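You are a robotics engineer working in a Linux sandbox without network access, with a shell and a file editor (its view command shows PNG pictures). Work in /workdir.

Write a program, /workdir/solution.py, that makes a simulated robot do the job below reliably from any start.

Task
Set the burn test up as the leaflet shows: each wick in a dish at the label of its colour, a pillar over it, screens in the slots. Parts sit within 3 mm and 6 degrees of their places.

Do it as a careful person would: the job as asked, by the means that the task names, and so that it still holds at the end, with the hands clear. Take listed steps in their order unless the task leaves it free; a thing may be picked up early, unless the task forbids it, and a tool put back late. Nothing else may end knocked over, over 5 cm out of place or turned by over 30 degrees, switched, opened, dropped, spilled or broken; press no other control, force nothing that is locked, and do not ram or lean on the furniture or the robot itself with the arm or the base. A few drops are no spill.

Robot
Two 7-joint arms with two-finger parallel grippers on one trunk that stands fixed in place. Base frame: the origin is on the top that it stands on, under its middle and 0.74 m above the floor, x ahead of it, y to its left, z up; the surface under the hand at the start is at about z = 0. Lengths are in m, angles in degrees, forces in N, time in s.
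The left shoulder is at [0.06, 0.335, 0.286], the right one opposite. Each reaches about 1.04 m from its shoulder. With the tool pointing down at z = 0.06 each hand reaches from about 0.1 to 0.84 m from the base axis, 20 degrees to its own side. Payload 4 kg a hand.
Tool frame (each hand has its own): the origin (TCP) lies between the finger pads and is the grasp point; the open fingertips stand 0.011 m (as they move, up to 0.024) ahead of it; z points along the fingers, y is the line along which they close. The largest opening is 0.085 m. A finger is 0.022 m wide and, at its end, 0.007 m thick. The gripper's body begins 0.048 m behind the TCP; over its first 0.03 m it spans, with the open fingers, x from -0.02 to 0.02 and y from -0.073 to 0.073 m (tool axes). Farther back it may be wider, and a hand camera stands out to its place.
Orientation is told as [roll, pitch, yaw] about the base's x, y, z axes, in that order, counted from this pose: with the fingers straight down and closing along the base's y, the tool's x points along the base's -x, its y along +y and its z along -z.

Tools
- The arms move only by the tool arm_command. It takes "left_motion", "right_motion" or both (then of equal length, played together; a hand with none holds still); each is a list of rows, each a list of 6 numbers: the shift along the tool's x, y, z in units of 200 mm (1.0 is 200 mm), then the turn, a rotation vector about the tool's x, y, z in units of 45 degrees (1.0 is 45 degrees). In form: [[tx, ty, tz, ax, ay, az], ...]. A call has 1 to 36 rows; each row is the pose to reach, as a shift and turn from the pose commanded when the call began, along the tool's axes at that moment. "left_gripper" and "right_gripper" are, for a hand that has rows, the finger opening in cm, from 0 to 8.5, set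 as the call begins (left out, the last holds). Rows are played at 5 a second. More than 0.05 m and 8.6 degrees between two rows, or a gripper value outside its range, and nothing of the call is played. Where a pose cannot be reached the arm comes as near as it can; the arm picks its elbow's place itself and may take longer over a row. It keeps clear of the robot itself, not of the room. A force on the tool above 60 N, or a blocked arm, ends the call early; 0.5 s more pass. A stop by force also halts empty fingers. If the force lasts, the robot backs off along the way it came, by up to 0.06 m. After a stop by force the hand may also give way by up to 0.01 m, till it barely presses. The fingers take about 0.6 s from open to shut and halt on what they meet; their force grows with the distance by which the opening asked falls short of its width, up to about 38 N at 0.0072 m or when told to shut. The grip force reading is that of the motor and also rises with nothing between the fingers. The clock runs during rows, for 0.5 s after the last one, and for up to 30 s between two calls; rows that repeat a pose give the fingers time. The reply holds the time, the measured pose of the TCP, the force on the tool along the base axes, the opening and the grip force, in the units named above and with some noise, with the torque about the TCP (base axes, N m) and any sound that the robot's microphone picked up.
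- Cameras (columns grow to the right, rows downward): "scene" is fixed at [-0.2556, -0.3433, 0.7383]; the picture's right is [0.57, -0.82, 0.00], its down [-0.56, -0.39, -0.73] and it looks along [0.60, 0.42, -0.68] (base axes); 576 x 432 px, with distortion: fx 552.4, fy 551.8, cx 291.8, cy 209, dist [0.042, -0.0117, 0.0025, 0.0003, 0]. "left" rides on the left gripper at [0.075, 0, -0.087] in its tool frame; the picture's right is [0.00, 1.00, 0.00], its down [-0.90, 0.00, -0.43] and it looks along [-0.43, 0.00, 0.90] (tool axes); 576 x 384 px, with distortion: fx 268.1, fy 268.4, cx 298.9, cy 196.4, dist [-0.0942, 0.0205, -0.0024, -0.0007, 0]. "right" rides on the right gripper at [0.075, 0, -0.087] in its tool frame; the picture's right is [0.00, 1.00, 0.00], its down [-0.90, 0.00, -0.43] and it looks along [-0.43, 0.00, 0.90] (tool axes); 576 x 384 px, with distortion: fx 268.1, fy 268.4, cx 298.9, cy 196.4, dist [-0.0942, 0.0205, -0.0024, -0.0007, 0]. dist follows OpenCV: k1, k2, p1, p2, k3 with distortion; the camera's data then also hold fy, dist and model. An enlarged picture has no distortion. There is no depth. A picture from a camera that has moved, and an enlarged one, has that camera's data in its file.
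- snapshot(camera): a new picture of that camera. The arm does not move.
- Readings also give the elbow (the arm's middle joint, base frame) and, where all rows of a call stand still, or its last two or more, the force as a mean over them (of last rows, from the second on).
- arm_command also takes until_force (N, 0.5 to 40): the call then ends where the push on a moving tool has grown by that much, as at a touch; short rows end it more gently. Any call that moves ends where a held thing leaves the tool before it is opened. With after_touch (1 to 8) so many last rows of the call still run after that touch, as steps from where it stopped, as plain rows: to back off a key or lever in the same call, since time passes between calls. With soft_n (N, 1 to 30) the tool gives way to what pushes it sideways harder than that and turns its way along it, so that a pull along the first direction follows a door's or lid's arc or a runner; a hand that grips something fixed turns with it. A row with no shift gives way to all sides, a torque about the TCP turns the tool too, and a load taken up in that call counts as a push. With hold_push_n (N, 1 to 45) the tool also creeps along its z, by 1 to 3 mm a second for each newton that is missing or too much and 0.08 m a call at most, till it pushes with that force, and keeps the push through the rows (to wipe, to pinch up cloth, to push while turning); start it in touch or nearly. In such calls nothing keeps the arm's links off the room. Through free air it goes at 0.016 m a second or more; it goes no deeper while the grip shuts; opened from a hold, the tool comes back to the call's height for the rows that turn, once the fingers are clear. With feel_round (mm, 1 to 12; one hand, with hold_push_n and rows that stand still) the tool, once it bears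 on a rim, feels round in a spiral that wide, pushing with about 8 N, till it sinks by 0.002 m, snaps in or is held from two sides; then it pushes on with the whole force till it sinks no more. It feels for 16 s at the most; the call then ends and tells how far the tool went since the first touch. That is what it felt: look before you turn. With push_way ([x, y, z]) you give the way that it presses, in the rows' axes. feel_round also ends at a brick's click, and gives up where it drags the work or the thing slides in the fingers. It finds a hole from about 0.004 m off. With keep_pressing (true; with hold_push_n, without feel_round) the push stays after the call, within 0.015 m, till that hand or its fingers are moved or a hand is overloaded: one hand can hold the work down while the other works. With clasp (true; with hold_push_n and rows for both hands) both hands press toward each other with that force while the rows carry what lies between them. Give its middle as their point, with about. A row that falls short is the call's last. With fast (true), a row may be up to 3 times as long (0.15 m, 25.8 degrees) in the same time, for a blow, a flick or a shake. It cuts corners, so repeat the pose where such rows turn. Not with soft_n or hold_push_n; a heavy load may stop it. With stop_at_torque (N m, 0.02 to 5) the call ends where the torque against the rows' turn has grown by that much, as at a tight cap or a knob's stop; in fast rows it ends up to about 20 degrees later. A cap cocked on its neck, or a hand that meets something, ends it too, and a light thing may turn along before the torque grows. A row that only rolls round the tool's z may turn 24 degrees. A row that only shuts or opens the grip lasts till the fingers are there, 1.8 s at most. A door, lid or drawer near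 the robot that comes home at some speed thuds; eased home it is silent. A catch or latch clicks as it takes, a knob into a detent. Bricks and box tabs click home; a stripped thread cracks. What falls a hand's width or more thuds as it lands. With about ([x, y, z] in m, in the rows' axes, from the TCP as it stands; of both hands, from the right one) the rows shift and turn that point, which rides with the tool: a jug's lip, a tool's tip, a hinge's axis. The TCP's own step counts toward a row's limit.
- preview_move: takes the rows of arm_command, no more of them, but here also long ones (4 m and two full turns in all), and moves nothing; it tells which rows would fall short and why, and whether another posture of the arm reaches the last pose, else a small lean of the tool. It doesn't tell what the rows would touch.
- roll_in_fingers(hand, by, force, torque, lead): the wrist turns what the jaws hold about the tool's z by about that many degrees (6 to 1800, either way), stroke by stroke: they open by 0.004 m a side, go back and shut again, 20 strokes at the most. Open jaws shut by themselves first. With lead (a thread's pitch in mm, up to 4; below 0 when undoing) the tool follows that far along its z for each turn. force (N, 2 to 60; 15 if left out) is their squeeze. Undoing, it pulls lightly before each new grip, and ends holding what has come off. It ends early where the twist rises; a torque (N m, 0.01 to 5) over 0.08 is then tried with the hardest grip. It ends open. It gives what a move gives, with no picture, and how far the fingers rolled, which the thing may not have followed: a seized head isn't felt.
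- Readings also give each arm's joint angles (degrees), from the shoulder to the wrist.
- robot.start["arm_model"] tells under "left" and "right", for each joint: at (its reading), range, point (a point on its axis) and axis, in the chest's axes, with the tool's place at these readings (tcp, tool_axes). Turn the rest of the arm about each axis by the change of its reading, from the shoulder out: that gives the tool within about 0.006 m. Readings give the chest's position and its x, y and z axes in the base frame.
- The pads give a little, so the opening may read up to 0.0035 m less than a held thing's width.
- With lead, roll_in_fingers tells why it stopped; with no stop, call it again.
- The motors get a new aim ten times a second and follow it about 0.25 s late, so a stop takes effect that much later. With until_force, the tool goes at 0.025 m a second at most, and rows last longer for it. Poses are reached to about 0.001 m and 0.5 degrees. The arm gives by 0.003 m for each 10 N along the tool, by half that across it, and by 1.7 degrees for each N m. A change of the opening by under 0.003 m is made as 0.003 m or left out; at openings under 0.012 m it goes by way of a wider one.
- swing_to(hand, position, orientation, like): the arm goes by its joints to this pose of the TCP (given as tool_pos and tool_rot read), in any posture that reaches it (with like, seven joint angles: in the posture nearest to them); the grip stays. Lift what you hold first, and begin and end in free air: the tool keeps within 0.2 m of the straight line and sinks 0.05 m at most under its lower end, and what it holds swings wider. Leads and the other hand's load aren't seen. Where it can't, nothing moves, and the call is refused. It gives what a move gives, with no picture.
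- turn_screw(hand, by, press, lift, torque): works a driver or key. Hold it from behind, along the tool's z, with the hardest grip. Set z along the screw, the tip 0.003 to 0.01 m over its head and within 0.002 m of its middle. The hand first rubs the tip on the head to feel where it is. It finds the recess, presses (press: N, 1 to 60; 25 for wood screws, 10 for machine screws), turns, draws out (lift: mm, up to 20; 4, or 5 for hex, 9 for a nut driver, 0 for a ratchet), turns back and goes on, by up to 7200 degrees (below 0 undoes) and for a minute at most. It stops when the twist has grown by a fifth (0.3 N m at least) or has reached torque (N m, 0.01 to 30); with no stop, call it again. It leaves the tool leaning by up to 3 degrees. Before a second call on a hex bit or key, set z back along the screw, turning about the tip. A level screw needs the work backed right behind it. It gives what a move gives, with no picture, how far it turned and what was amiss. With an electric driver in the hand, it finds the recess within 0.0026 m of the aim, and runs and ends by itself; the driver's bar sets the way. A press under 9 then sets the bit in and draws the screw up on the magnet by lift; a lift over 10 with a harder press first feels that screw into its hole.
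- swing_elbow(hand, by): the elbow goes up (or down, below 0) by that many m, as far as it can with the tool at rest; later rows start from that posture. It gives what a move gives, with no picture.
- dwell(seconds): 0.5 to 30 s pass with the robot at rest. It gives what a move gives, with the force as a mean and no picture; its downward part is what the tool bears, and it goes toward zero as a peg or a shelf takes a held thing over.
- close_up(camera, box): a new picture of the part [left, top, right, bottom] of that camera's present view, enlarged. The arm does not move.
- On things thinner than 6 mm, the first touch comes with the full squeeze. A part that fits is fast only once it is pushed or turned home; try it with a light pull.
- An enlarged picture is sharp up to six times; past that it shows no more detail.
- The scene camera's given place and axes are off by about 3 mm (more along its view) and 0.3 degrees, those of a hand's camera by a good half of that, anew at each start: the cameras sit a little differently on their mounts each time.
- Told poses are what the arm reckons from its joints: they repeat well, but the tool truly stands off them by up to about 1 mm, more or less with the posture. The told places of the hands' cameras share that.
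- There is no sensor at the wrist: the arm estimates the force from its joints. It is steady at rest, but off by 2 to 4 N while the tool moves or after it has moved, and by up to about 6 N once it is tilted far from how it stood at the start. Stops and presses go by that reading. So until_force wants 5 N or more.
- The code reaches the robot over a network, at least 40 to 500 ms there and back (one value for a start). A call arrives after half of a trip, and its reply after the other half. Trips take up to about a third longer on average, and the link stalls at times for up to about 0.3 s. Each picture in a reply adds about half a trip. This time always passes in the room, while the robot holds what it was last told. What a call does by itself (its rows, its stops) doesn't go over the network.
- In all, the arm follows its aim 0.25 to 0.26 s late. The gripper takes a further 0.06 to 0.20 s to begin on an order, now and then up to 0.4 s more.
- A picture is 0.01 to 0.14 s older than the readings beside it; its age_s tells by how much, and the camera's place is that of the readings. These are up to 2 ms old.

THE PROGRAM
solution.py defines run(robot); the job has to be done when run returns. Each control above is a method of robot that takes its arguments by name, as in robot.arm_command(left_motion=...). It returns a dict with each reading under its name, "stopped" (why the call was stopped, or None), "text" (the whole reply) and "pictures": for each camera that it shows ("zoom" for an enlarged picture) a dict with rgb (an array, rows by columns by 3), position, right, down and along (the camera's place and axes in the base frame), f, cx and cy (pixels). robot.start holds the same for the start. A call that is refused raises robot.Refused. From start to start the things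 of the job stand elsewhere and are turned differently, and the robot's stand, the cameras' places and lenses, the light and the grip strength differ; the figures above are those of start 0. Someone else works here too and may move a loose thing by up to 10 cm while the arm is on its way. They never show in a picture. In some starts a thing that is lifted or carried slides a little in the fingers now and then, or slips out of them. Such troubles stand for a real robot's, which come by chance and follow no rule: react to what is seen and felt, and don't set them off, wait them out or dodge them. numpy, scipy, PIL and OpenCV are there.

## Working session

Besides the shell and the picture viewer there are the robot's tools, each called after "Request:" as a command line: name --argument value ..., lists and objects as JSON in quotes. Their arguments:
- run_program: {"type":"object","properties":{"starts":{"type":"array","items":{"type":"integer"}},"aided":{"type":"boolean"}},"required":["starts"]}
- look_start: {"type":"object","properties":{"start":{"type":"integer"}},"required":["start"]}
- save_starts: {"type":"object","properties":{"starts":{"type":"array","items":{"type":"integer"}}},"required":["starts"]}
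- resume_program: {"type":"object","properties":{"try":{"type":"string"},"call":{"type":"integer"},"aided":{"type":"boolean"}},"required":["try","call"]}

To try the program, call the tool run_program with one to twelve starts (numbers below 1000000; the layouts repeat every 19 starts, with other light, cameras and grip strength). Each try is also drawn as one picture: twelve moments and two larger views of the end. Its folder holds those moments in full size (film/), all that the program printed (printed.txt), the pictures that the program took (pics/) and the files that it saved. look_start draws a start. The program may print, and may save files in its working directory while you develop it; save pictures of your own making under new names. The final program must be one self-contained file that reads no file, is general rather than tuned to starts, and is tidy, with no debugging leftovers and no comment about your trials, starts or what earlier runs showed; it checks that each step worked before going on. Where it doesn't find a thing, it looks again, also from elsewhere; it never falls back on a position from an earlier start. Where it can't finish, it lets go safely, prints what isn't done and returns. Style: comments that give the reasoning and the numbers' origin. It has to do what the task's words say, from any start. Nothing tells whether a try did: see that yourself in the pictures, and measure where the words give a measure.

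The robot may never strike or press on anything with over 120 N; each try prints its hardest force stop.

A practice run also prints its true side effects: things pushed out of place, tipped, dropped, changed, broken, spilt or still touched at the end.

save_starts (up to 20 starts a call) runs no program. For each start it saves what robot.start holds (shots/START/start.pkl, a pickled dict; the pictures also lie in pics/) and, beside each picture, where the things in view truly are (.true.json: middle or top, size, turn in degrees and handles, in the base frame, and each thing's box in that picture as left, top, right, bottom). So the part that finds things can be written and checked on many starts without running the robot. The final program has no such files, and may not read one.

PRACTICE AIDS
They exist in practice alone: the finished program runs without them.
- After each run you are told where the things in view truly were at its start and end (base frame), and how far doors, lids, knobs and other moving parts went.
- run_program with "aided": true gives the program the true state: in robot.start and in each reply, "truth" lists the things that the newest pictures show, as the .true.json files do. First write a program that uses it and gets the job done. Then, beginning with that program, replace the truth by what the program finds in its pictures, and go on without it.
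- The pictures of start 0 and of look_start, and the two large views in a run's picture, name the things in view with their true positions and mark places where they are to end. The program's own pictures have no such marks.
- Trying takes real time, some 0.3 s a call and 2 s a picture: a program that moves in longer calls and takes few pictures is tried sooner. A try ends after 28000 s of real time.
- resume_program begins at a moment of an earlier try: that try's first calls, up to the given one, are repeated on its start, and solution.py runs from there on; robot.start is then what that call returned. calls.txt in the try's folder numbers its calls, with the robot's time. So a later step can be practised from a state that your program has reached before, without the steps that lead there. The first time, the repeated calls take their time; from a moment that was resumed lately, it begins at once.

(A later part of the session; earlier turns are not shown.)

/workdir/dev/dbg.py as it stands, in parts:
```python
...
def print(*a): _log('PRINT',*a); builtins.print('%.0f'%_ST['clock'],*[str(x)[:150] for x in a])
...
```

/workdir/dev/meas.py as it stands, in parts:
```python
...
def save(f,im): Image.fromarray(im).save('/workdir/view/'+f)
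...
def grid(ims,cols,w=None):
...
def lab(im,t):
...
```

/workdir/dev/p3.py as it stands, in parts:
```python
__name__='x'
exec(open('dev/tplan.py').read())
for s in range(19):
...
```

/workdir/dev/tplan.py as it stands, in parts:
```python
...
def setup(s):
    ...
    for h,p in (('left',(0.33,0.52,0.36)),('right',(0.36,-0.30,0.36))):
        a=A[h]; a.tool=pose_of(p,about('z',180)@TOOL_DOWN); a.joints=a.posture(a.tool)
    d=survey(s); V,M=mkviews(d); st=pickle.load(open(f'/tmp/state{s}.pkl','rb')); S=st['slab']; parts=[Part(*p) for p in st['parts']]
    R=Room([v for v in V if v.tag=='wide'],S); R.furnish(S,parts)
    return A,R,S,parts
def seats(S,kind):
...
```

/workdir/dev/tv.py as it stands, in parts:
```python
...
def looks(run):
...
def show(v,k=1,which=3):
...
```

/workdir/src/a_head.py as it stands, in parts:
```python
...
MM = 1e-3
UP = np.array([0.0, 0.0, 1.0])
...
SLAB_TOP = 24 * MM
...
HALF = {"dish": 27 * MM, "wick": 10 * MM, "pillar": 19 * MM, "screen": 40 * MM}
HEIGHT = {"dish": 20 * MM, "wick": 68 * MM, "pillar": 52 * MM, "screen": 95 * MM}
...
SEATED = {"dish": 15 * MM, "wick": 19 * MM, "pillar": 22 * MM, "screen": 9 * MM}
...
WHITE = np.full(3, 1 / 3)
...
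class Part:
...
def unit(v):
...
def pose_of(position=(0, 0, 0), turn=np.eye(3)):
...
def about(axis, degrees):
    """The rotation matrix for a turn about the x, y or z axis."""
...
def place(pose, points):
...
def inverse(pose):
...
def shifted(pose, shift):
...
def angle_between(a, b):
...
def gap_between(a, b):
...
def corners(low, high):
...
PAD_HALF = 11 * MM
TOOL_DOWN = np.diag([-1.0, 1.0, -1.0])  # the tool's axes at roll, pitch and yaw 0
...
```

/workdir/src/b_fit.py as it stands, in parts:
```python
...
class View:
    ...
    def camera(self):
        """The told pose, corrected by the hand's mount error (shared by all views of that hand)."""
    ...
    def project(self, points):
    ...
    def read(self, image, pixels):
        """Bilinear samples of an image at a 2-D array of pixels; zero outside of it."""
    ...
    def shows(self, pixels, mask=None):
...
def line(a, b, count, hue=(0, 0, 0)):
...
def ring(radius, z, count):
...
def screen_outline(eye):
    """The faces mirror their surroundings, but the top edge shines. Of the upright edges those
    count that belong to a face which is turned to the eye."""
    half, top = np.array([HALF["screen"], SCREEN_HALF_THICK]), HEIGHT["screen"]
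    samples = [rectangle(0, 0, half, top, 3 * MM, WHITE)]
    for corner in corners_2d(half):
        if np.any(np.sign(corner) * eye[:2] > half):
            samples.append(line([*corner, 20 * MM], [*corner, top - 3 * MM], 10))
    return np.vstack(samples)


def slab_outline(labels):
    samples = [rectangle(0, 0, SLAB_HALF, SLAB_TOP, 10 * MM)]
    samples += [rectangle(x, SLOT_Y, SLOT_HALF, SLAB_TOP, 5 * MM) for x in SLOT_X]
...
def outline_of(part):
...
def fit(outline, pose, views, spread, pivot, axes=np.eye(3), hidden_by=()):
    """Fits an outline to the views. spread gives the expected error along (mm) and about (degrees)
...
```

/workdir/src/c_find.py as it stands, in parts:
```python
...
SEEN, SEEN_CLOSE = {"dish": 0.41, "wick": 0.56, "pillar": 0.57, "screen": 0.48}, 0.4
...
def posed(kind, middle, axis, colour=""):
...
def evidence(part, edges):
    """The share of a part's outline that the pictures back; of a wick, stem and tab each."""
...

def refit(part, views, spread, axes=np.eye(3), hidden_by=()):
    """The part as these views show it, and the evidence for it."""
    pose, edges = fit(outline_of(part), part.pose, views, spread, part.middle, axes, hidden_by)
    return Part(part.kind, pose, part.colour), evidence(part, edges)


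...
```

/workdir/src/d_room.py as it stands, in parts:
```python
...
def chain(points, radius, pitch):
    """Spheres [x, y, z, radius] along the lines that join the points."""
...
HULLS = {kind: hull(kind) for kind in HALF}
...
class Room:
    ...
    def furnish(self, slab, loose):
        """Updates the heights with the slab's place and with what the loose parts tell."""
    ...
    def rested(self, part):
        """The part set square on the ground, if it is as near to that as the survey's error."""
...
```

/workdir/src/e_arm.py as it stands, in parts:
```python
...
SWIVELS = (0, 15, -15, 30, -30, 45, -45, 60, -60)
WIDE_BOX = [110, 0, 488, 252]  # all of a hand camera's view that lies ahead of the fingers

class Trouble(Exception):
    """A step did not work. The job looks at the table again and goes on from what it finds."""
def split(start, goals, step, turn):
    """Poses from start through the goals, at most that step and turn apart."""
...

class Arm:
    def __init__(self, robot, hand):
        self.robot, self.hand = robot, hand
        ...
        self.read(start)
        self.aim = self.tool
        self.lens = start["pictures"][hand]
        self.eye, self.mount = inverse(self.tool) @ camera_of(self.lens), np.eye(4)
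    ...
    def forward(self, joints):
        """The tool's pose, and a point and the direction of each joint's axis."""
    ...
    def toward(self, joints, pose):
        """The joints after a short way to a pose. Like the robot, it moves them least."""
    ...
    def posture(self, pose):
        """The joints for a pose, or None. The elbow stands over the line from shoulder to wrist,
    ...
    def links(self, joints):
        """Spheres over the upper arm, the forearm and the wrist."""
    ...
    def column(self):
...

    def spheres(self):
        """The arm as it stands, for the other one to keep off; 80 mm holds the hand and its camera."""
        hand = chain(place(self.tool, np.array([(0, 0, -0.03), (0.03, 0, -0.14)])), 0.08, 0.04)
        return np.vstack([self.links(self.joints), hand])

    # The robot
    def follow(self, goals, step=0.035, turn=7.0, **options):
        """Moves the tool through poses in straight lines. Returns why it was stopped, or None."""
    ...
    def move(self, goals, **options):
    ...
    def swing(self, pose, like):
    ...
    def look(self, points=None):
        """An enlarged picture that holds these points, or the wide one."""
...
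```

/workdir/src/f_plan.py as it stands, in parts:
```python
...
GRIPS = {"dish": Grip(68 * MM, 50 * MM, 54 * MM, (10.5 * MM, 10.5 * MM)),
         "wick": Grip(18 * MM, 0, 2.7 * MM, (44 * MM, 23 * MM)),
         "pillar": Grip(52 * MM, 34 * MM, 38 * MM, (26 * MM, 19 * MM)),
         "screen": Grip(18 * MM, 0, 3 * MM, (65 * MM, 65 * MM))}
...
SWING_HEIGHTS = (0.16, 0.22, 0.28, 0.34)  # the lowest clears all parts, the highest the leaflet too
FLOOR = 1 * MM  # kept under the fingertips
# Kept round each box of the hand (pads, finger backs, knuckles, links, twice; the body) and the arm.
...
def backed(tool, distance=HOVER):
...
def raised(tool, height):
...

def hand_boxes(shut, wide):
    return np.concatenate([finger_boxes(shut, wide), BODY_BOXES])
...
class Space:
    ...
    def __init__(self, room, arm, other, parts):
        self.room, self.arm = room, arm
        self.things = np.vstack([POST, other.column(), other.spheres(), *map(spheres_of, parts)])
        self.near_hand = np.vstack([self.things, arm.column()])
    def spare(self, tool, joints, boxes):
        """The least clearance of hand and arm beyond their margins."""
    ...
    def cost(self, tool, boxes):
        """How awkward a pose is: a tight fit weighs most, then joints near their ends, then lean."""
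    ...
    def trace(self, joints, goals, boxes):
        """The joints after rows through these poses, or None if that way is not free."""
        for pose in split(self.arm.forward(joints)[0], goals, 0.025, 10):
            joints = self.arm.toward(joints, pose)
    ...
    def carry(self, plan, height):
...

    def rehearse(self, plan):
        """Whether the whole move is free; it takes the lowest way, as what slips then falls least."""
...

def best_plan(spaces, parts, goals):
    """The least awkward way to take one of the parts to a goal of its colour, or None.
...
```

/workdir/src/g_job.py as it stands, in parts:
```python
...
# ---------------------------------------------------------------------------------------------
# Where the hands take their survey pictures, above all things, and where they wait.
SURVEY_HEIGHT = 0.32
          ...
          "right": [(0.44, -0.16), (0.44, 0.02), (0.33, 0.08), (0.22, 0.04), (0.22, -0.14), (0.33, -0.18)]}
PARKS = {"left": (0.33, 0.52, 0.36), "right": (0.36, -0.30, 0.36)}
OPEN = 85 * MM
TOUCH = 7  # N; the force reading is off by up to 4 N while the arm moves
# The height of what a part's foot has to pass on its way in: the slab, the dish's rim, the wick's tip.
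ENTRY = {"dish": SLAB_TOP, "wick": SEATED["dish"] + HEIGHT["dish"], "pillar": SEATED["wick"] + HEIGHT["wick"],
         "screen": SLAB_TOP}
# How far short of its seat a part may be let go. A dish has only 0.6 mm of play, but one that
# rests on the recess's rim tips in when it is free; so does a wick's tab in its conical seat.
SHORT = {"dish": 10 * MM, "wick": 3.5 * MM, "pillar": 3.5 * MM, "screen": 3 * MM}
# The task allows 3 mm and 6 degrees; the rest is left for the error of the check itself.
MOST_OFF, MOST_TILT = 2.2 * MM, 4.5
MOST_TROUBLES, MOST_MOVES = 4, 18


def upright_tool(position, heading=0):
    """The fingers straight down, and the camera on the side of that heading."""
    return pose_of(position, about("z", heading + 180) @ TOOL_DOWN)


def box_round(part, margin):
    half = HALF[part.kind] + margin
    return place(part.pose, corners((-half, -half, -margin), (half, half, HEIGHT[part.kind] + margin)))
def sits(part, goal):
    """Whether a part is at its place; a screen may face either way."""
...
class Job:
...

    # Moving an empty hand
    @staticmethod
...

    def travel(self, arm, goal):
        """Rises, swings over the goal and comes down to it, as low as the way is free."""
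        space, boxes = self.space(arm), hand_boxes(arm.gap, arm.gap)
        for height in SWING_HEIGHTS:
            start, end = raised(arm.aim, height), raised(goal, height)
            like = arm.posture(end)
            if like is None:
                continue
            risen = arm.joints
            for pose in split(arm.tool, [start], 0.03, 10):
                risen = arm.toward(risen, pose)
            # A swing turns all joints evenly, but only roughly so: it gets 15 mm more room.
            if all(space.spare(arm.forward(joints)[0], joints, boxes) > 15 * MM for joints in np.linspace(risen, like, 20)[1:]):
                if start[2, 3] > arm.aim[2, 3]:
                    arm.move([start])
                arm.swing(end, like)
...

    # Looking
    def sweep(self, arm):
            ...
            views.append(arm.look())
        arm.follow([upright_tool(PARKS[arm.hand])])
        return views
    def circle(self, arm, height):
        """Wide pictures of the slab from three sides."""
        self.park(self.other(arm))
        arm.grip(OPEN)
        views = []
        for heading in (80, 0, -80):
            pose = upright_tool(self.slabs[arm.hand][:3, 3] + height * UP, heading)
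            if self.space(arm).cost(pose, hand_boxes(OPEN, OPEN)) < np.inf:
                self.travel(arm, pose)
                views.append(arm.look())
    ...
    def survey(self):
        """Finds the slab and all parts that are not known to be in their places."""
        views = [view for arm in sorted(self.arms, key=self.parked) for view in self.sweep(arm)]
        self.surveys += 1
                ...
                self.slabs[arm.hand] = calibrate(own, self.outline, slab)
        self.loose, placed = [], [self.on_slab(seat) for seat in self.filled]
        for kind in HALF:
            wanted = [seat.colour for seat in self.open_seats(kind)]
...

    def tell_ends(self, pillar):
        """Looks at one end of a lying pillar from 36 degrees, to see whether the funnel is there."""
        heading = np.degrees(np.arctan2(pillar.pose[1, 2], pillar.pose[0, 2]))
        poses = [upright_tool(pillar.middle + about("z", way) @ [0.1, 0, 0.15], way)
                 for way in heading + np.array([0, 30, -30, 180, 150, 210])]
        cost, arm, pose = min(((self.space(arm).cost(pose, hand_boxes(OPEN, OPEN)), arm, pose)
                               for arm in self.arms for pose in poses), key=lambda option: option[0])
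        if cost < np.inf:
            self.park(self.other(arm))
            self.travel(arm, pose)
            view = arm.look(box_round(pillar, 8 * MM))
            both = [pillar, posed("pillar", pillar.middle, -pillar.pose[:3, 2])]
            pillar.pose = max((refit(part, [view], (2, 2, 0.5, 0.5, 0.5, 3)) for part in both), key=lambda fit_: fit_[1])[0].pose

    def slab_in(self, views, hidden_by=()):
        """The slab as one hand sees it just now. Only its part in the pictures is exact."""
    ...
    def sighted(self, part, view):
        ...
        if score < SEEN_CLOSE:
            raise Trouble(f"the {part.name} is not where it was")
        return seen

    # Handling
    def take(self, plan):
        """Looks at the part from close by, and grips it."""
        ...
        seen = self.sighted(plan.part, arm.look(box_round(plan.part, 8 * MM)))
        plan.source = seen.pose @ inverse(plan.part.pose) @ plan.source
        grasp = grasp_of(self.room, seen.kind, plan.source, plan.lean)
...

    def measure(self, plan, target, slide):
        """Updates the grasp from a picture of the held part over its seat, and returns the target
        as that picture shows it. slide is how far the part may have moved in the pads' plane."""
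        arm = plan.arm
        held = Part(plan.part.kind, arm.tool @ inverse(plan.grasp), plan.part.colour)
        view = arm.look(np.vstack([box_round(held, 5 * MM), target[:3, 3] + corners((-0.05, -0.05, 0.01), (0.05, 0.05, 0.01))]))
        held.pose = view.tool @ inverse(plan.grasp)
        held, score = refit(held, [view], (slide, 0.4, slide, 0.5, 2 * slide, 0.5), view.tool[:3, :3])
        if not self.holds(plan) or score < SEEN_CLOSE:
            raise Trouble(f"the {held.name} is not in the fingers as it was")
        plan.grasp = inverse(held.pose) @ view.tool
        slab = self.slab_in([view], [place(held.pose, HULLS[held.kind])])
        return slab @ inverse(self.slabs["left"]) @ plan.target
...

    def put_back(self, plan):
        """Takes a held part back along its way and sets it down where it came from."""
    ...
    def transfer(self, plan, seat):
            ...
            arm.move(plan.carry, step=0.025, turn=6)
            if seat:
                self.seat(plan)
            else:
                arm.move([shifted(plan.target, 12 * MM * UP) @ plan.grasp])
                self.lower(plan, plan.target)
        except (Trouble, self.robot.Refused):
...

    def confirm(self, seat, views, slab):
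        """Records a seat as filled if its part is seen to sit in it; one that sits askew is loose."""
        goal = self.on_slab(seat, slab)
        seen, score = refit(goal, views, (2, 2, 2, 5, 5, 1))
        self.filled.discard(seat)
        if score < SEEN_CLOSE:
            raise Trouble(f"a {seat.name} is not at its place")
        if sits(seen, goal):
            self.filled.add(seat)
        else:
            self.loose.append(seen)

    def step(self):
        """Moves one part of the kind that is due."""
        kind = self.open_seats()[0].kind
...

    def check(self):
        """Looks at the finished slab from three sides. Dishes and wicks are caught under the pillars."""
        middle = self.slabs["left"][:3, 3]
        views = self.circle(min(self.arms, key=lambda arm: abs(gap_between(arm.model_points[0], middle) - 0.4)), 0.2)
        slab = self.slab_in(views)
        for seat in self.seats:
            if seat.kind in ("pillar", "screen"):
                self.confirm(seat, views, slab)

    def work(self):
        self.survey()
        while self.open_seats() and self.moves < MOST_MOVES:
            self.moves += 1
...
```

```bash
cd /workdir; cat dev/meas.py | head -50; cat > /tmp/v1.py <<'E'
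exec(open('dev/tv.py').read())
L=looks('013_start0')
save(grid([show(L[i]) for i in (18,45,48,52)],2),'a')
save(grid([show(L[i]) for i in (69,71,73,96)],2),'b')
E
python3 /tmp/v1.py; ls view | head -30
```

```text
import numpy as np, cv2, json
from PIL import Image
np.set_printoptions(suppress=True,linewidth=200,precision=4)
def load(f):
    p=json.load(open(f+'.json')); p={k:(np.array(v) if isinstance(v,list) else v) for k,v in p.items()}; p['rgb']=np.array(Image.open(f+'.png').convert('RGB')); return p
def proj(p,X):
    d=np.asarray(X)-p['position']; z=d@p['along']; x=d@p['right']/z; y=d@p['down']/z
    if 'dist' in p:
        k=p['dist']; r2=x*x+y*y; f=1+k[0]*r2+k[1]*r2*r2
        x,y=x*f+2*k[2]*x*y+k[3]*(r2+2*x*x), y*f+k[2]*(r2+2*y*y)+2*k[3]*x*y
    return np.stack([p['f']*x+p['cx'],p.get('fy',p['f'])*y+p['cy']],-1)
def rect(p,o,ex,ey,rx,ry,res,grid=0.01):
    a=np.arange(rx[0],rx[1],res); b=np.arange(ry[1],ry[0],-res)
    X=np.array(o)+a[None,:,None]*np.array(ex)+b[:,None,None]*np.array(ey)
    uv=proj(p,X).astype(np.float32); im=cv2.remap(p['rgb'],uv[...,0],uv[...,1],cv2.INTER_CUBIC)
    if grid:
        ov=im.copy()
        for g in np.arange(np.ceil(rx[0]/grid),rx[1]/grid):
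            c=int(round((g*grid-rx[0])/res)); cv2.line(ov,(c,0),(c,len(b)),(0,255,255),1); cv2.putText(im,'%d'%round(g*grid*1000),(c+1,12),0,0.35,(255,0,255)); cv2.putText(ov,'%d'%round(g*grid*1000),(c+1,12),0,0.35,(255,0,255))
        for g in np.arange(np.ceil(ry[0]/grid),ry[1]/grid):
            c=int(round((ry[1]-g*grid)/res)); cv2.line(ov,(0,c),(len(a),c),(0,255,255),1); cv2.putText(im,'%d'%round(g*grid*1000),(1,c-1),0,0.35,(255,0,255));cv2.putText(ov,'%d'%round(g*grid*1000),(1,c-1),0,0.35,(255,0,255))
        im=cv2.addWeighted(im,0.7,ov,0.3,0)
    return im
def save(f,im): Image.fromarray(im).save('/workdir/view/'+f)
import pickle, glob
def survey(s):
    d=pickle.load(open(sorted(glob.glob(f'/workdir/runs/*_start{s}/survey.pkl'))[-1],'rb'))
    for v in d['views']:
        v['pic']['rgb']=cv2.imdecode(v['pic'].pop('png'),1)
    return d
def grid(ims,cols,w=None):
    if w: ims=[cv2.resize(i,(w,int(round(w*i.shape[0]/i.shape[1]))),interpolation=cv2.INTER_AREA) for i in ims]
    h=max(i.shape[0] for i in ims); w=max(i.shape[1] for i in ims); rows=(len(ims)+cols-1)//cols
    W=np.zeros((rows*h,cols*w,3),np.uint8)
    for k,i in enumerate(ims):
        if i.ndim==2: i=np.dstack([i]*3)
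        W[k//cols*h:k//cols*h+i.shape[0],k%cols*w:k%cols*w+i.shape[1]]=i
    return W
def shots(run):
    d=pickle.load(open(f'/workdir/runs/{run}/shots.pkl','rb'))
    for v in d['views']:
        v['pic']['rgb']=cv2.imdecode(v['pic'].pop('png'),1)
    return d
def lab(im,t):
    im=im.copy(); cv2.putText(im,t,(4,22),0,0.7,(255,0,255),2); return im
a.png
b.png
s0wide.png
scenes0.png
scenes1.png
scenes2.png
scenes3.png
scenes4.pngTraceback (most recent call last):
  File "/tmp/v1.py", line 3, in <module>
    save(grid([show(L[i]) for i in (18,45,48,52)],2),'a')
    ~~~~^^^^^^^^^^^^^^^^^^^^^^^^^^^^^^^^^^^^^^^^^^^^^^^^^
  File "<string>", line 24, in save
    arr = obj.__array_interface__
          ^^^^^^^^^^^^^^^^^^^^^^^
AttributeError: 'str' object has no attribute '__array_interface__'
```

```bash
cd /workdir; cat > /tmp/v1.py <<'E'
exec(open('dev/tv.py').read())
L=looks('013_start0')
save('a.png',grid([show(L[i]) for i in (18,45,48,52)],2,700))
save('b.png',grid([show(L[i]) for i in (69,71,73,96)],2,700))
print(L[71].rgb.shape)
E
python3 /tmp/v1.py
```

```text
(384, 576, 3)
```

View /workdir/view/a.png

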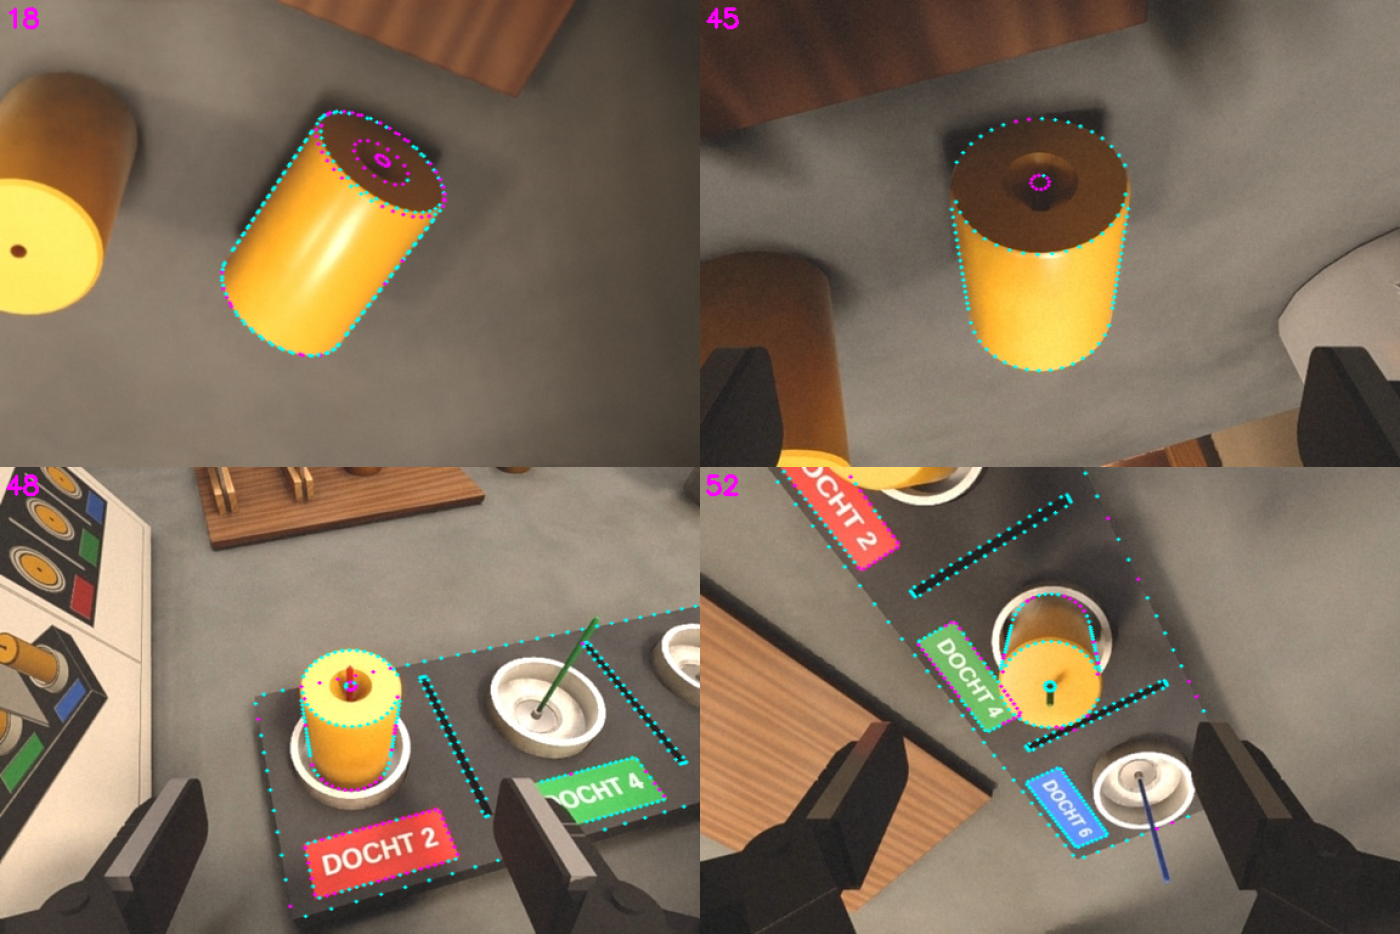

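View /workdir/view/b.png

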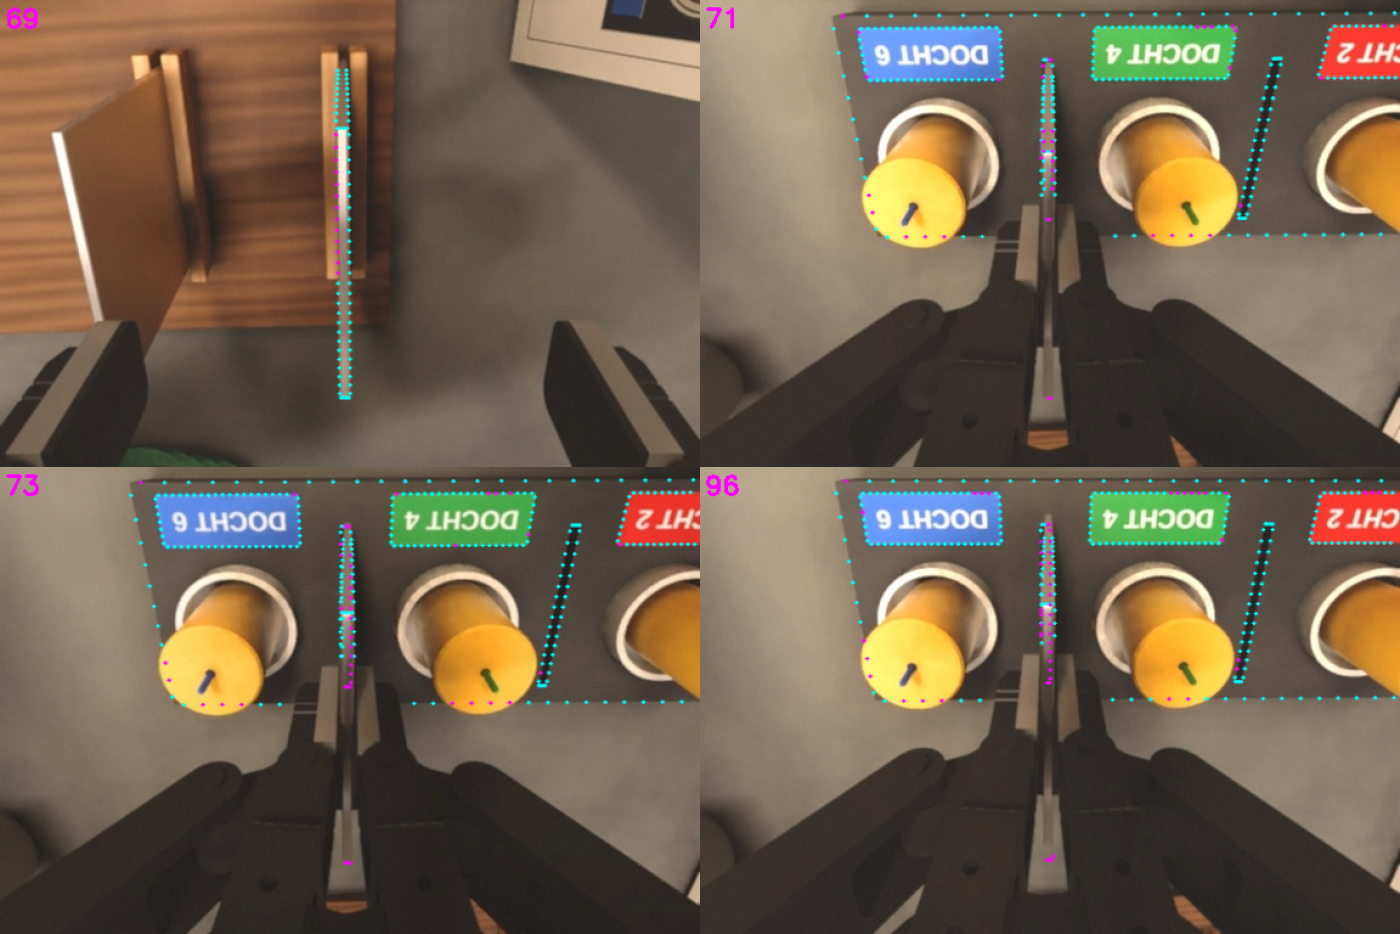

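```bash
cd /workdir; cat > /tmp/v2.py <<'E'
exec(open('dev/tv.py').read())
import os
for run in sorted(os.listdir('runs')):
    if not os.path.exists(f'runs/{run}/looks.pkl'): continue
    for v in looks(run):
        for f in v.s['fits']:
            if f[0]!='pillar': continue
            P=f[3]; eye=place(inverse(P),v.camera[:3,3]); z=HEIGHT['pillar']*(eye[2]>0.026)
            ang=angle_between(eye-z*UP,UP*(1 if z else -1))
            px=v.project(place(P,np.stack([ring(r*MM,z,24)[:,:3] for r in (5,11)])))[0]
            inner,outer=v.read(v.log,px); d=np.abs(inner-outer).max(-1)
            print(run,v.id,'ang %.0f'%ang,'vis',v.shows(px).mean().round(2),np.percentile(d,[25,50,75]).round(3), 'level',np.exp(outer.mean(0)).round()-15)
E
python3 /tmp/v2.py
```

```text
013_start0 18 ang 62 vis 1.0 [0.076 0.181 0.274] level [93. 58. 36.]
013_start0 18 ang 62 vis 1.0 [0.098 0.177 0.31 ] level [95. 59. 36.]
013_start0 45 ang 39 vis 1.0 [0.152 0.258 0.462] level [86. 55. 34.]
013_start0 46 ang 29 vis 1.0 [0.951 1.164 1.238] level [254. 254. 157.]
013_start0 47 ang 29 vis 1.0 [1.017 1.18  1.293] level [254. 253. 153.]
013_start0 48 ang 38 vis 1.0 [1.1   1.169 1.259] level [254. 254. 143.]
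013_start0 49 ang 30 vis 1.0 [0.1   0.141 0.191] level [200. 146.  78.]
013_start0 50 ang 42 vis 1.0 [0.043 0.067 0.191] level [135.  92.  38.]
013_start0 51 ang 42 vis 1.0 [0.044 0.064 0.133] level [142.  96.  40.]
013_start0 52 ang 30 vis 1.0 [0.062 0.13  0.188] level [254. 202.  89.]
013_start0 65 ang 29 vis 1.0 [0.022 0.037 0.058] level [176. 112.  35.]
013_start0 66 ang 41 vis 1.0 [0.048 0.105 0.182] level [209. 136.  40.]
013_start0 67 ang 41 vis 1.0 [0.031 0.081 0.153] level [193. 124.  34.]
013_start0 68 ang 28 vis 1.0 [0.051 0.087 0.161] level [254. 201.  66.]
013_start5 42 ang 28 vis 1.0 [0.069 0.132 0.18 ] level [246. 198. 113.]
013_start5 43 ang 41 vis 1.0 [0.056 0.103 0.12 ] level [129.  91.  38.]
013_start5 44 ang 41 vis 1.0 [0.059 0.08  0.131] level [136.  96.  42.]
013_start5 45 ang 30 vis 1.0 [0.089 0.123 0.151] level [254. 225.  99.]
```

```bash
cd /workdir; cat > /tmp/v2.py <<'E'
exec(open('dev/tv.py').read())
import os
ims=[]
for run in sorted(os.listdir('runs')):
    if not os.path.exists(f'runs/{run}/looks.pkl'): continue
    for v in looks(run):
        for f in v.s['fits']:
            if f[0]!='pillar': continue
            P=f[3]; eye=place(inverse(P),v.camera[:3,3]); z=HEIGHT['pillar']*(eye[2]>0.026)
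            ang=angle_between(eye-z*UP,UP*(1 if z else -1))
            px=v.project(place(P,np.stack([ring(r*MM,z,24)[:,:3] for r in (5.5,10,14.5)])))[0]
            a,b,c=v.read(v.log,px); d=np.abs((a-2*b+c).mean(-1))
            px=v.project(place(P,np.stack([ring(r*MM,z,24)[:,:3] for r in (6.5,9.5,12.5)])))[0]
            a,b,c=v.read(v.log,px); e=np.abs((a-2*b+c).mean(-1))
            print(run,v.id,'ang %.0f'%ang,np.percentile(d,[25,50,75]).round(3),np.percentile(e,[25,50,75]).round(3))
            if v.id in (18,49,50,66):
                g=np.stack(np.meshgrid(np.linspace(-22,22,200),np.linspace(-22,22,200)),-1)*MM
                ims.append(lab(v.read(v.rgb,v.project(place(P,np.dstack([g,np.full(g.shape[:2],z)])))[0]),str(v.id)))
save('a.png',grid(ims,5))
E
python3 /tmp/v2.py
```

```text
013_start0 18 ang 62 [0.057 0.093 0.169] [0.065 0.117 0.175]
013_start0 18 ang 62 [0.05  0.108 0.187] [0.055 0.125 0.156]
013_start0 45 ang 39 [0.063 0.183 0.26 ] [0.081 0.149 0.211]
013_start0 46 ang 29 [0.397 0.5   0.613] [0.35  0.405 0.545]
013_start0 47 ang 29 [0.435 0.524 0.66 ] [0.383 0.429 0.552]
013_start0 48 ang 38 [0.556 0.671 0.837] [0.449 0.558 0.723]
013_start0 49 ang 30 [0.014 0.022 0.033] [0.007 0.013 0.017]
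013_start0 50 ang 42 [0.019 0.066 0.116] [0.021 0.038 0.067]
013_start0 51 ang 42 [0.024 0.049 0.119] [0.026 0.044 0.061]
013_start0 52 ang 30 [0.014 0.026 0.066] [0.008 0.019 0.036]
013_start0 65 ang 29 [0.006 0.023 0.05 ] [0.009 0.02  0.024]
013_start0 66 ang 41 [0.028 0.061 0.07 ] [0.021 0.028 0.068]
013_start0 67 ang 41 [0.026 0.049 0.077] [0.021 0.036 0.088]
013_start0 68 ang 28 [0.015 0.025 0.048] [0.01  0.017 0.029]
013_start5 42 ang 28 [0.004 0.011 0.018] [0.005 0.008 0.015]
013_start5 43 ang 41 [0.03  0.058 0.117] [0.021 0.032 0.071]
013_start5 44 ang 41 [0.022 0.044 0.122] [0.015 0.035 0.064]
013_start5 45 ang 30 [0.021 0.037 0.057] [0.005 0.012 0.018]
```

View /workdir/view/a.png

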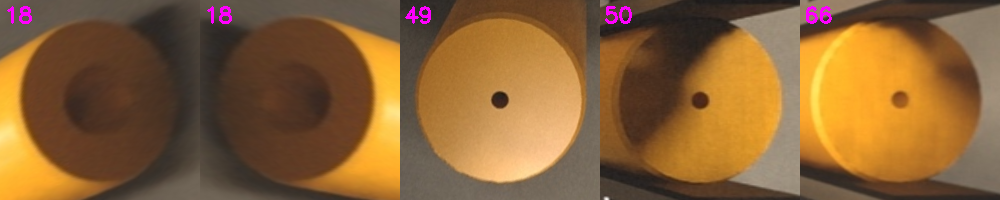

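```bash
cd /workdir; cp -r src /tmp/src_013; python3 - <<'E'
import re
def sub(f,a,b,n=1):
    s=open(f).read(); assert s.count(a)>=1,(f,a); assert n==0 or s.count(a)==n,(f,a,s.count(a)); open(f,'w').write(s.replace(a,b))
# --- screen outline: near foot
sub('src/b_fit.py','''    """The faces mirror their surroundings, but the top edge shines. Of the upright edges those
    count that belong to a face which is turned to the eye."""
''','''    """The faces mirror their surroundings, but the top edge shines. Of the upright edges those
    count that belong to a face which is turned to the eye. Seen edge-on, as in the fingers, the
    lower end of the near edge shows too, lighter than the slot behind it."""
''')
sub('src/b_fit.py','''            samples.append(line([*corner, 20 * MM], [*corner, top - 3 * MM], 10))
''','''            samples.append(line([*corner, 20 * MM], [*corner, top - 3 * MM], 10))
    if abs(eye[1]) < 10 * MM < abs(eye[0]) - half[0]:
        x, y = np.sign(eye[0]) * half * [1, 0.6]
        samples += [line((x, -y, 0), (x, y, 0), 8, WHITE)]
        samples += [line((x, y, 2 * MM), (x, y, 20 * MM), 5) for y in (-half[1], half[1])]
''')
sub('src/c_find.py','''def refit(part, views, spread, axes=np.eye(3), hidden_by=()):
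    """The part as these views show it, and the evidence for it."""
    pose, edges = fit(outline_of(part), part.pose, views, spread, part.middle, axes, hidden_by)
    return Part(part.kind, pose, part.colour), evidence(part, edges)
''','''def right_way_round(pillar, view):
    """The pillar, turned end for end if its end that faces the camera calls for that. Across the
    funnel's rim the brightness jumps by a tenth or more; on the plain top it runs on evenly."""
    eye = place(inverse(pillar.pose), view.camera[:3, 3])
    on_top = eye[2] > HEIGHT["pillar"] / 2
    end = HEIGHT["pillar"] * on_top
    pixels = view.project(place(pillar.pose, np.stack([ring(r * MM, end, 24)[:, :3] for r in (6.5, 9.5, 12.5)])))[0]
    if abs(unit(eye - end * UP)[2]) < 0.4 or not view.shows(pixels).all():
        return pillar
    funnel = np.median(np.abs(np.diff(view.read(view.log, pixels).mean(axis=2), 2, axis=0))) > 0.055
    return posed("pillar", pillar.middle, -pillar.pose[:3, 2]) if funnel == on_top else pillar


def refit(part, views, spread, axes=np.eye(3), pivot=None):
    """The part as these views show it, and the evidence for it."""
    pose, edges = fit(outline_of(part), part.pose, views, spread, part.middle if pivot is None else pivot, axes)
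    return Part(part.kind, pose, part.colour), evidence(part, edges)
''')
# --- arm: parked spheres
sub('src/e_arm.py','''WIDE_BOX =''','''PARKS = {"left": (0.33, 0.52, 0.36), "right": (0.36, -0.30, 0.36)}  # where one hand waits while the other works
OPEN = 85 * MM
WIDE_BOX =''')
sub('src/e_arm.py','''class Arm:
''','''def upright_tool(position, heading=0):
    """The fingers straight down, and the camera on the side of that heading."""
    return pose_of(position, about("z", heading + 180) @ TOOL_DOWN)


class Arm:
''')
sub('src/e_arm.py','''        self.aim = self.tool
        self.lens''','''        self.aim, self.park = self.tool, upright_tool(PARKS[hand])
        self.lens''')
sub('src/e_arm.py','''    def spheres(self):
        """The arm as it stands, for the other one to keep off; 80 mm holds the hand and its camera."""
        hand = chain(place(self.tool, np.array([(0, 0, -0.03), (0.03, 0, -0.14)])), 0.08, 0.04)
        return np.vstack([self.links(self.joints), hand])
''','''    def parked_spheres(self):
        """What the other arm has to keep off; 80 mm holds the hand and its camera."""
        hand = chain(place(self.park, np.array([(0, 0, -0.03), (0.03, 0, -0.14)])), 0.08, 0.04)
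        return np.vstack([self.column(), self.links(self.posture(self.park)), hand])

    @property
    def parked(self):
        return gap_between(self.tool[:3, 3], self.park[:3, 3]) < 0.01
''')
f='src/f_plan.py'
sub(f,'''other.column(), other.spheres(),''','''other.parked_spheres(),''')
sub(f,'''def hand_boxes(''','''def corner_first(target, depth, inset=4 * MM, lean=12):
    """A screen that leans in its plane, with its corner on the camera's side that deep in the slot
    and that far from where it ends up. At 12 degrees the other corner is 17 mm higher."""
    corner = np.array([-HALF["screen"], 0, 0])
    return target @ pose_of(corner + [inset, 0, SLAB_TOP - SEATED["screen"] - depth], about("y", -lean)) @ pose_of(-corner)


def poised(kind, target):
    """A part 5 mm over the first thing that it has to pass on its way to the target."""
    if kind == "screen":
        return corner_first(target, -5 * MM)
    return shifted(target, (ENTRY[kind] + 5 * MM - SEATED[kind]) * UP)


def hand_boxes(''')
sub(f,'''FLOOR = 1 * MM''','''# The height of what a part's foot has to pass on its way in: the slab, the dish's rim, the wick's tip.
ENTRY = {"dish": SLAB_TOP, "wick": SEATED["dish"] + HEIGHT["dish"], "pillar": SEATED["wick"] + HEIGHT["wick"]}
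FLOOR = 1 * MM''')
s=open(f).read()
a=s.index('    def rehearse(self, plan):'); b=s.index('def best_plan')
s=s[:a]+'''    def route(self, goal):
        """How the open hand gets to a pose: it rises to start, swings to end with the joints like,
        and comes down. Returns these three for the lowest way that is free, or None."""
        arm, boxes, shares = self.arm, hand_boxes(OPEN, OPEN), np.linspace(0, 1, 21)[1:]
        for first, second in sorted(itertools.product(SWING_HEIGHTS, repeat=2), key=sum):
            start, end = raised(arm.aim, first), raised(goal, second)
            like, risen = arm.posture(end), arm.joints
            if like is None or self.trace(like, [goal], boxes) is None:
                continue
            for pose in split(arm.tool, [start], 0.03, 10):
                risen = arm.toward(risen, pose)
            # A swing turns all joints evenly, but only roughly so: midway it gets 15 mm more room.
            if all(self.spare(arm.forward(joints)[0], joints, boxes) > 60 * MM * share * (1 - share)
                   for share, joints in zip(shares, risen + shares[:, None] * (like - risen))):
                return start, end, like
        return None

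    def rehearse(self, plan):
        """Whether the whole move is free; it takes the lowest way, as what slips then falls least."""
        kind, pick, put = plan.part.kind, plan.source @ plan.grasp, plan.target @ plan.grasp
        boxes, opened = hand_boxes(GRIPS[kind].shut, GRIPS[kind].wide), hand_boxes(GRIPS[kind].wide, OPEN)
        first = self.arm.posture(raised(backed(pick), SWING_HEIGHTS[0]))
        holding = self.trace(self.trace(first, [backed(pick)], opened), [pick], boxes)
        for height in np.array([45, 60, 80, 105, 130, 160, 200]) * MM if holding is not None else []:
            plan.carry = self.carry(plan, height)
            if plan.carry:
                left = self.trace(holding, [*plan.carry, poised(kind, plan.target) @ plan.grasp, put, backed(put)], boxes)
                if self.trace(left, [raised(backed(put), SWING_HEIGHTS[0])], opened) is not None:
                    return self.route(backed(pick)) is not None
        return False


'''+s[b:]
s=s.replace('''        """The joints after rows through these poses, or None if that way is not free."""
''','''        """The joints after rows through these poses, or None if there is no free way to their end."""
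        if joints is None:
            return None
''')
open(f,'w').write(s)

f='src/g_job.py'
sub(f,'''PARKS = {"left": (0.33, 0.52, 0.36), "right": (0.36, -0.30, 0.36)}
OPEN = 85 * MM
''','')
sub(f,'''# The height of what a part's foot has to pass on its way in: the slab, the dish's rim, the wick's tip.
ENTRY = {"dish": SLAB_TOP, "wick": SEATED["dish"] + HEIGHT["dish"], "pillar": SEATED["wick"] + HEIGHT["wick"],
         "screen": SLAB_TOP}
''','')
sub(f,'''"screen": 3 * MM}''','''"screen": 5 * MM}''')
sub(f,'''def upright_tool(position, heading=0):
    """The fingers straight down, and the camera on the side of that heading."""
    return pose_of(position, about("z", heading + 180) @ TOOL_DOWN)


''','')
sub(f,'# Where the hands take their survey pictures, above all things, and where they wait.','# Where the hands take their survey pictures, above all things.')
s=open(f).read()
a=s.index('    # Moving an empty hand'); b=s.index('    # Looking')
s=s[:a]+'''    def travel(self, arm, goal):
        """Takes an open hand to a pose, once the other one is out of the way."""
        other = self.other(arm)
        for mover, pose in [(other, other.park)] * (not other.parked) + [(arm, goal)]:
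            route = self.space(mover).route(pose)
            if not route:
                raise Trouble(f"the {mover.hand} arm finds no free way")
            start, end, like = route
            if start[2, 3] > mover.aim[2, 3]:
                mover.move([start])
            mover.swing(end, like)
            if end[2, 3] > pose[2, 3]:
                mover.move([pose])

'''+s[b:]
open(f,'w').write(s)
sub(f,'arm.follow([upright_tool(PARKS[arm.hand])])','arm.follow([arm.park])')
sub(f,'''        self.park(self.other(arm))
        arm.grip(OPEN)
        views = []''','''        views = []''')
sub(f,'''            if self.space(arm).cost(pose, hand_boxes(OPEN, OPEN)) < np.inf:
''','''            if self.space(arm).route(pose):
''')
sub(f,'key=self.parked','key=lambda arm: arm.parked')
sub(f,'''        self.loose, placed = [], [self.on_slab(seat) for seat in self.filled]
''','''        if self.filled:
            self.check()
        self.loose, placed = [], [self.on_slab(seat) for seat in self.filled]
''')
s=open(f).read()
a=s.index('    def tell_ends'); b=s.index('    def slab_in')
s=s[:a]+'''    def tell_ends(self, pillar):
        """Looks at one end of a lying pillar from about 45 degrees, to see whether the funnel is there."""
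        heading = np.degrees(np.arctan2(pillar.pose[1, 2], pillar.pose[0, 2]))
        poses = [upright_tool(pillar.middle + about("z", way) @ [0.14, 0, 0.12], way)
                 for way in heading + np.array([0, 30, -30, 180, 150, 210])]
        for space, pose in sorted(itertools.product(map(self.space, self.arms), poses),
                                  key=lambda option: option[0].cost(option[1], hand_boxes(OPEN, OPEN))):
            if space.route(pose):
                self.travel(space.arm, pose)
                pillar.pose = self.sighted(pillar, space.arm.look(box_round(pillar, 8 * MM))).pose
                return

'''+s[b:]
s=s.replace('''            raise Trouble(f"the {part.name} is not where it was")
        return seen
''','''            raise Trouble(f"the {part.name} is not where it was")
        return right_way_round(seen, view) if part.kind == "pillar" else seen
''')
a=s.index('    def take('); b=s.index('        plan.source = seen.pose')
s=s[:a]+'''    def take(self, plan, seen):
        """Grips the part where it has just been seen."""
        arm, grip = plan.arm, GRIPS[seen.kind]
'''+s[b:]
a=s.index('    def measure('); b=s.index('    def put_back')
s=s[:a]+'''    def measure(self, plan, target):
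        """Updates the grasp from a picture of the held part over its seat, and returns the target
        as that picture shows it. The part can only have slid or turned in the plane of the pads."""
        arm = plan.arm
        held = Part(plan.part.kind, arm.tool @ inverse(plan.grasp), plan.part.colour)
        view = arm.look(np.vstack([box_round(held, 5 * MM), target[:3, 3] + corners((-0.05, -0.05, 0.01), (0.05, 0.05, 0.01))]))
        held.pose = view.tool @ inverse(plan.grasp)
        held, score = refit(held, [view], (2, 0.4, 2, 0.5, 5, 0.5), view.tool[:3, :3], place(view.tool, PAD_HALF * UP))
        if not self.holds(plan) or score < SEEN_CLOSE:
            raise Trouble(f"the {held.name} is not in the fingers as it was")
        plan.grasp = inverse(held.pose) @ view.tool
        slab = self.slab_in([view], [place(held.pose, HULLS[held.kind])])
        return slab @ inverse(self.slabs["left"]) @ plan.target

    def lower(self, plan, target):
        """Lets the part down by touch, to 2 mm past the target. Returns how high it stays over that."""
        arm = plan.arm
        way = (arm.tool @ inverse(plan.grasp))[2, 3] - target[2, 3] + 2 * MM
        arm.follow([shifted(arm.aim, -way * UP)], step=max(way / 35, 1.5 * MM), until_force=TOUCH)
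        return (arm.tool @ inverse(plan.grasp))[2, 3] - target[2, 3]

    def hook_in(self, plan, target):
        """The slot has no chamfer and less play than the arm strays by. So one corner goes in first,
        6 mm deep. It is slid 1.5 mm further than the slot's end lets it (about 4 N), and the screen is
        stood up about it, guided by the walls. Returns whether all that went freely."""
        if self.lower(plan, corner_first(target, 4 * MM)) > 0.5 * MM:
            return False
        way = [corner_first(target, 6 * MM, -2 * MM, lean) for lean in (12, 9, 6, 3, 0)] + [corner_first(target, 8 * MM, 0, 0)]
        return not plan.arm.follow(way @ plan.grasp, step=2 * MM, until_force=2 * TOUCH)

    def seat(self, plan):
        """Brings the held part from over its seat into it. Each new try aims a little to one side."""
        arm, kind, target = plan.arm, plan.part.kind, plan.target
        for side in np.array([0, 0.6, -0.6, 0, 1.2, -1.2]) * MM:
            for _ in range(2):
                target = self.measure(plan, target) @ pose_of((0, side, 0))
                arm.move([poised(kind, target) @ plan.grasp])
            if (kind != "screen" or self.hook_in(plan, target)) and self.lower(plan, target) < SHORT[kind]:
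                return
            arm.move([raised(arm.aim, (poised(kind, target) @ plan.grasp)[2, 3] + 5 * MM)])
        raise Trouble(f"the {plan.part.name} does not go in")

'''+s[b:]
s=s.replace('''        arm = plan.arm
        try:
            self.take(plan)
''','''        arm = plan.arm
        self.travel(arm, backed(plan.source @ plan.grasp))
        seen = self.sighted(plan.part, arm.look(box_round(plan.part, 8 * MM)))
        if angle_between(seen.pose[:3, 2], plan.part.pose[:3, 2]) > 15:
            plan.part.pose = seen.pose  # the next step plans anew
            return
        try:
            self.take(plan, seen)
''')
s=s.replace('''        if seat:
            self.confirm(seat, [view], self.slab_in([view], [place(put.pose, HULLS[put.kind])]))
        else:
            self.loose.append(self.room.rested(self.sighted(put, view)))
''','''        if not seat:
            self.loose.append(self.room.rested(self.sighted(put, view)))
        elif not self.confirm(seat, [view], self.slab_in([view], [place(put.pose, HULLS[put.kind])])):
            raise Trouble(f"the {seat.name} is not at its place")
''')
a=s.index('    def confirm('); b=s.index('    def step(')
s=s[:a]+'''    def confirm(self, seat, views, slab):
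        """Records a seat as filled if its part sits in it, and the part as loose if it is askew.
        Returns whether the part is there at all."""
        goal = self.on_slab(seat, slab)
        seen, score = refit(goal, views, (2, 2, 2, 5, 5, 1))
        seen = right_way_round(seen, views[0]) if seat.kind == "pillar" else seen
        self.filled.discard(seat)
        if score > SEEN_CLOSE and sits(seen, goal):
            self.filled.add(seat)
        elif score > SEEN_CLOSE:
            self.loose.append(seen)
        return score > SEEN_CLOSE

'''+s[b:]
a=s.index('    def check('); b=s.index('    def work(')
s=s[:a]+'''    def check(self):
        """Looks from three sides whether all that was placed still sits. Under a pillar, dish and wick are caught."""
        middle = self.slabs["left"][:3, 3]
        views = self.circle(min(self.arms, key=lambda arm: abs(gap_between(arm.model_points[0], middle) - 0.4)), 0.2)
        if not views:
            raise Trouble("there is no free way to look at the slab")
        slab, covered = self.slab_in(views), [seat.pose[0, 3] for seat in self.filled if seat.kind == "pillar"]
        for seat in [seat for seat in self.filled if seat.kind == "pillar" or seat.pose[0, 3] not in covered]:
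            if not self.confirm(seat, views, slab):
                print(f"A {seat.name} is no longer at its place.")

'''+s[b:]
s=s.replace('MOST_TROUBLES, MOST_MOVES = 4, 18','MOST_TROUBLES, MOST_MOVES = 5, 22')
open(f,'w').write(s)
sub('dev/tplan.py',"a.joints=a.posture(a.tool)","a.joints=a.posture(a.tool); a.aim=a.tool")
sub('dev/tplan.py',"R.furnish(S,parts)\n","R.furnish(S,parts); parts=[R.rested(p) for p in parts]\n")
E
ls /tmp/state*.pkl | wc -l; (timeout 550 python3 dev/tplan.py "range(0,10)" > /tmp/p1.txt 2>&1 &  timeout 550 python3 dev/tplan.py "range(10,19)" > /tmp/p2.txt 2>&1; wait); cat /tmp/p1.txt /tmp/p2.txt | sed 's/\[[^]]*\]\[[^]]*\] | //g' | cut -c1-330
```

```text
19
0 wL< 60 c3.0 h60 | pL< -60 c4.5 h105 4s
1 STAGE left -80 c1.0 [ 0.17  0.51  0.01  0.    0.99 -0.13] | wL< 60 c3.5 h60 | pL< 40 c4.3 h105 10s
2 STAGE left -100 c1.8 [ 0.31  0.26  0.01  0.7  -0.7  -0.13] | wL> 40 c3.9 h60 12s
3 STAGE left -90 c0.5 [ 0.36  0.32  0.01  0.7  -0.7  -0.13] | wL> 50 c3.1 h60 11s
4 d< 40 c2.3 h45 | wL< 60 c3.5 h130 5s
5  6s
6 STAGE left -80 c1.5 [ 0.17  0.49  0.01  0.7   0.7  -0.13] | wL< 60 c3.6 h60 7s
7  3s
8  5s
9  4s
10 wL< 60 c3.5 h80 | STAGE left -150 c4.5 [ 0.19  0.44  0.01 -0.7   0.7  -0.13] | wL< 40 c4.3 h60 9s
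11  3s
12 STAGE right -130 c1.8 [ 0.14  0.47  0.01 -0.7   0.7  -0.13] | wL< 50 c3.9 h60 9s
13 STAGE left 100 c2.5 [ 0.44 -0.18  0.01 -0.99  0.   -0.13] | wL< 50 c5.7 h130 | NONE wick [([0.34, 0.59, 0.0], 97)] 26s
14 pL< 60 c7.3 h105 5s
15 wL< 60 c3.7 h80 | pL< 60 c4.7 h105 6s
16 pL< 60 c4.6 h105 4s
17 STAGE left 110 c1.4 [ 0.27  0.42  0.03  0.71 -0.71 -0.  ] | pL> 40 c4.1 h105 14s
18 STAGE left -110 c1.8 [ 0.3   0.37  0.01 -0.7  -0.7  -0.13] | wL> 60 c2.8 h60 | pL> 60 c5.0 h105 13s
```

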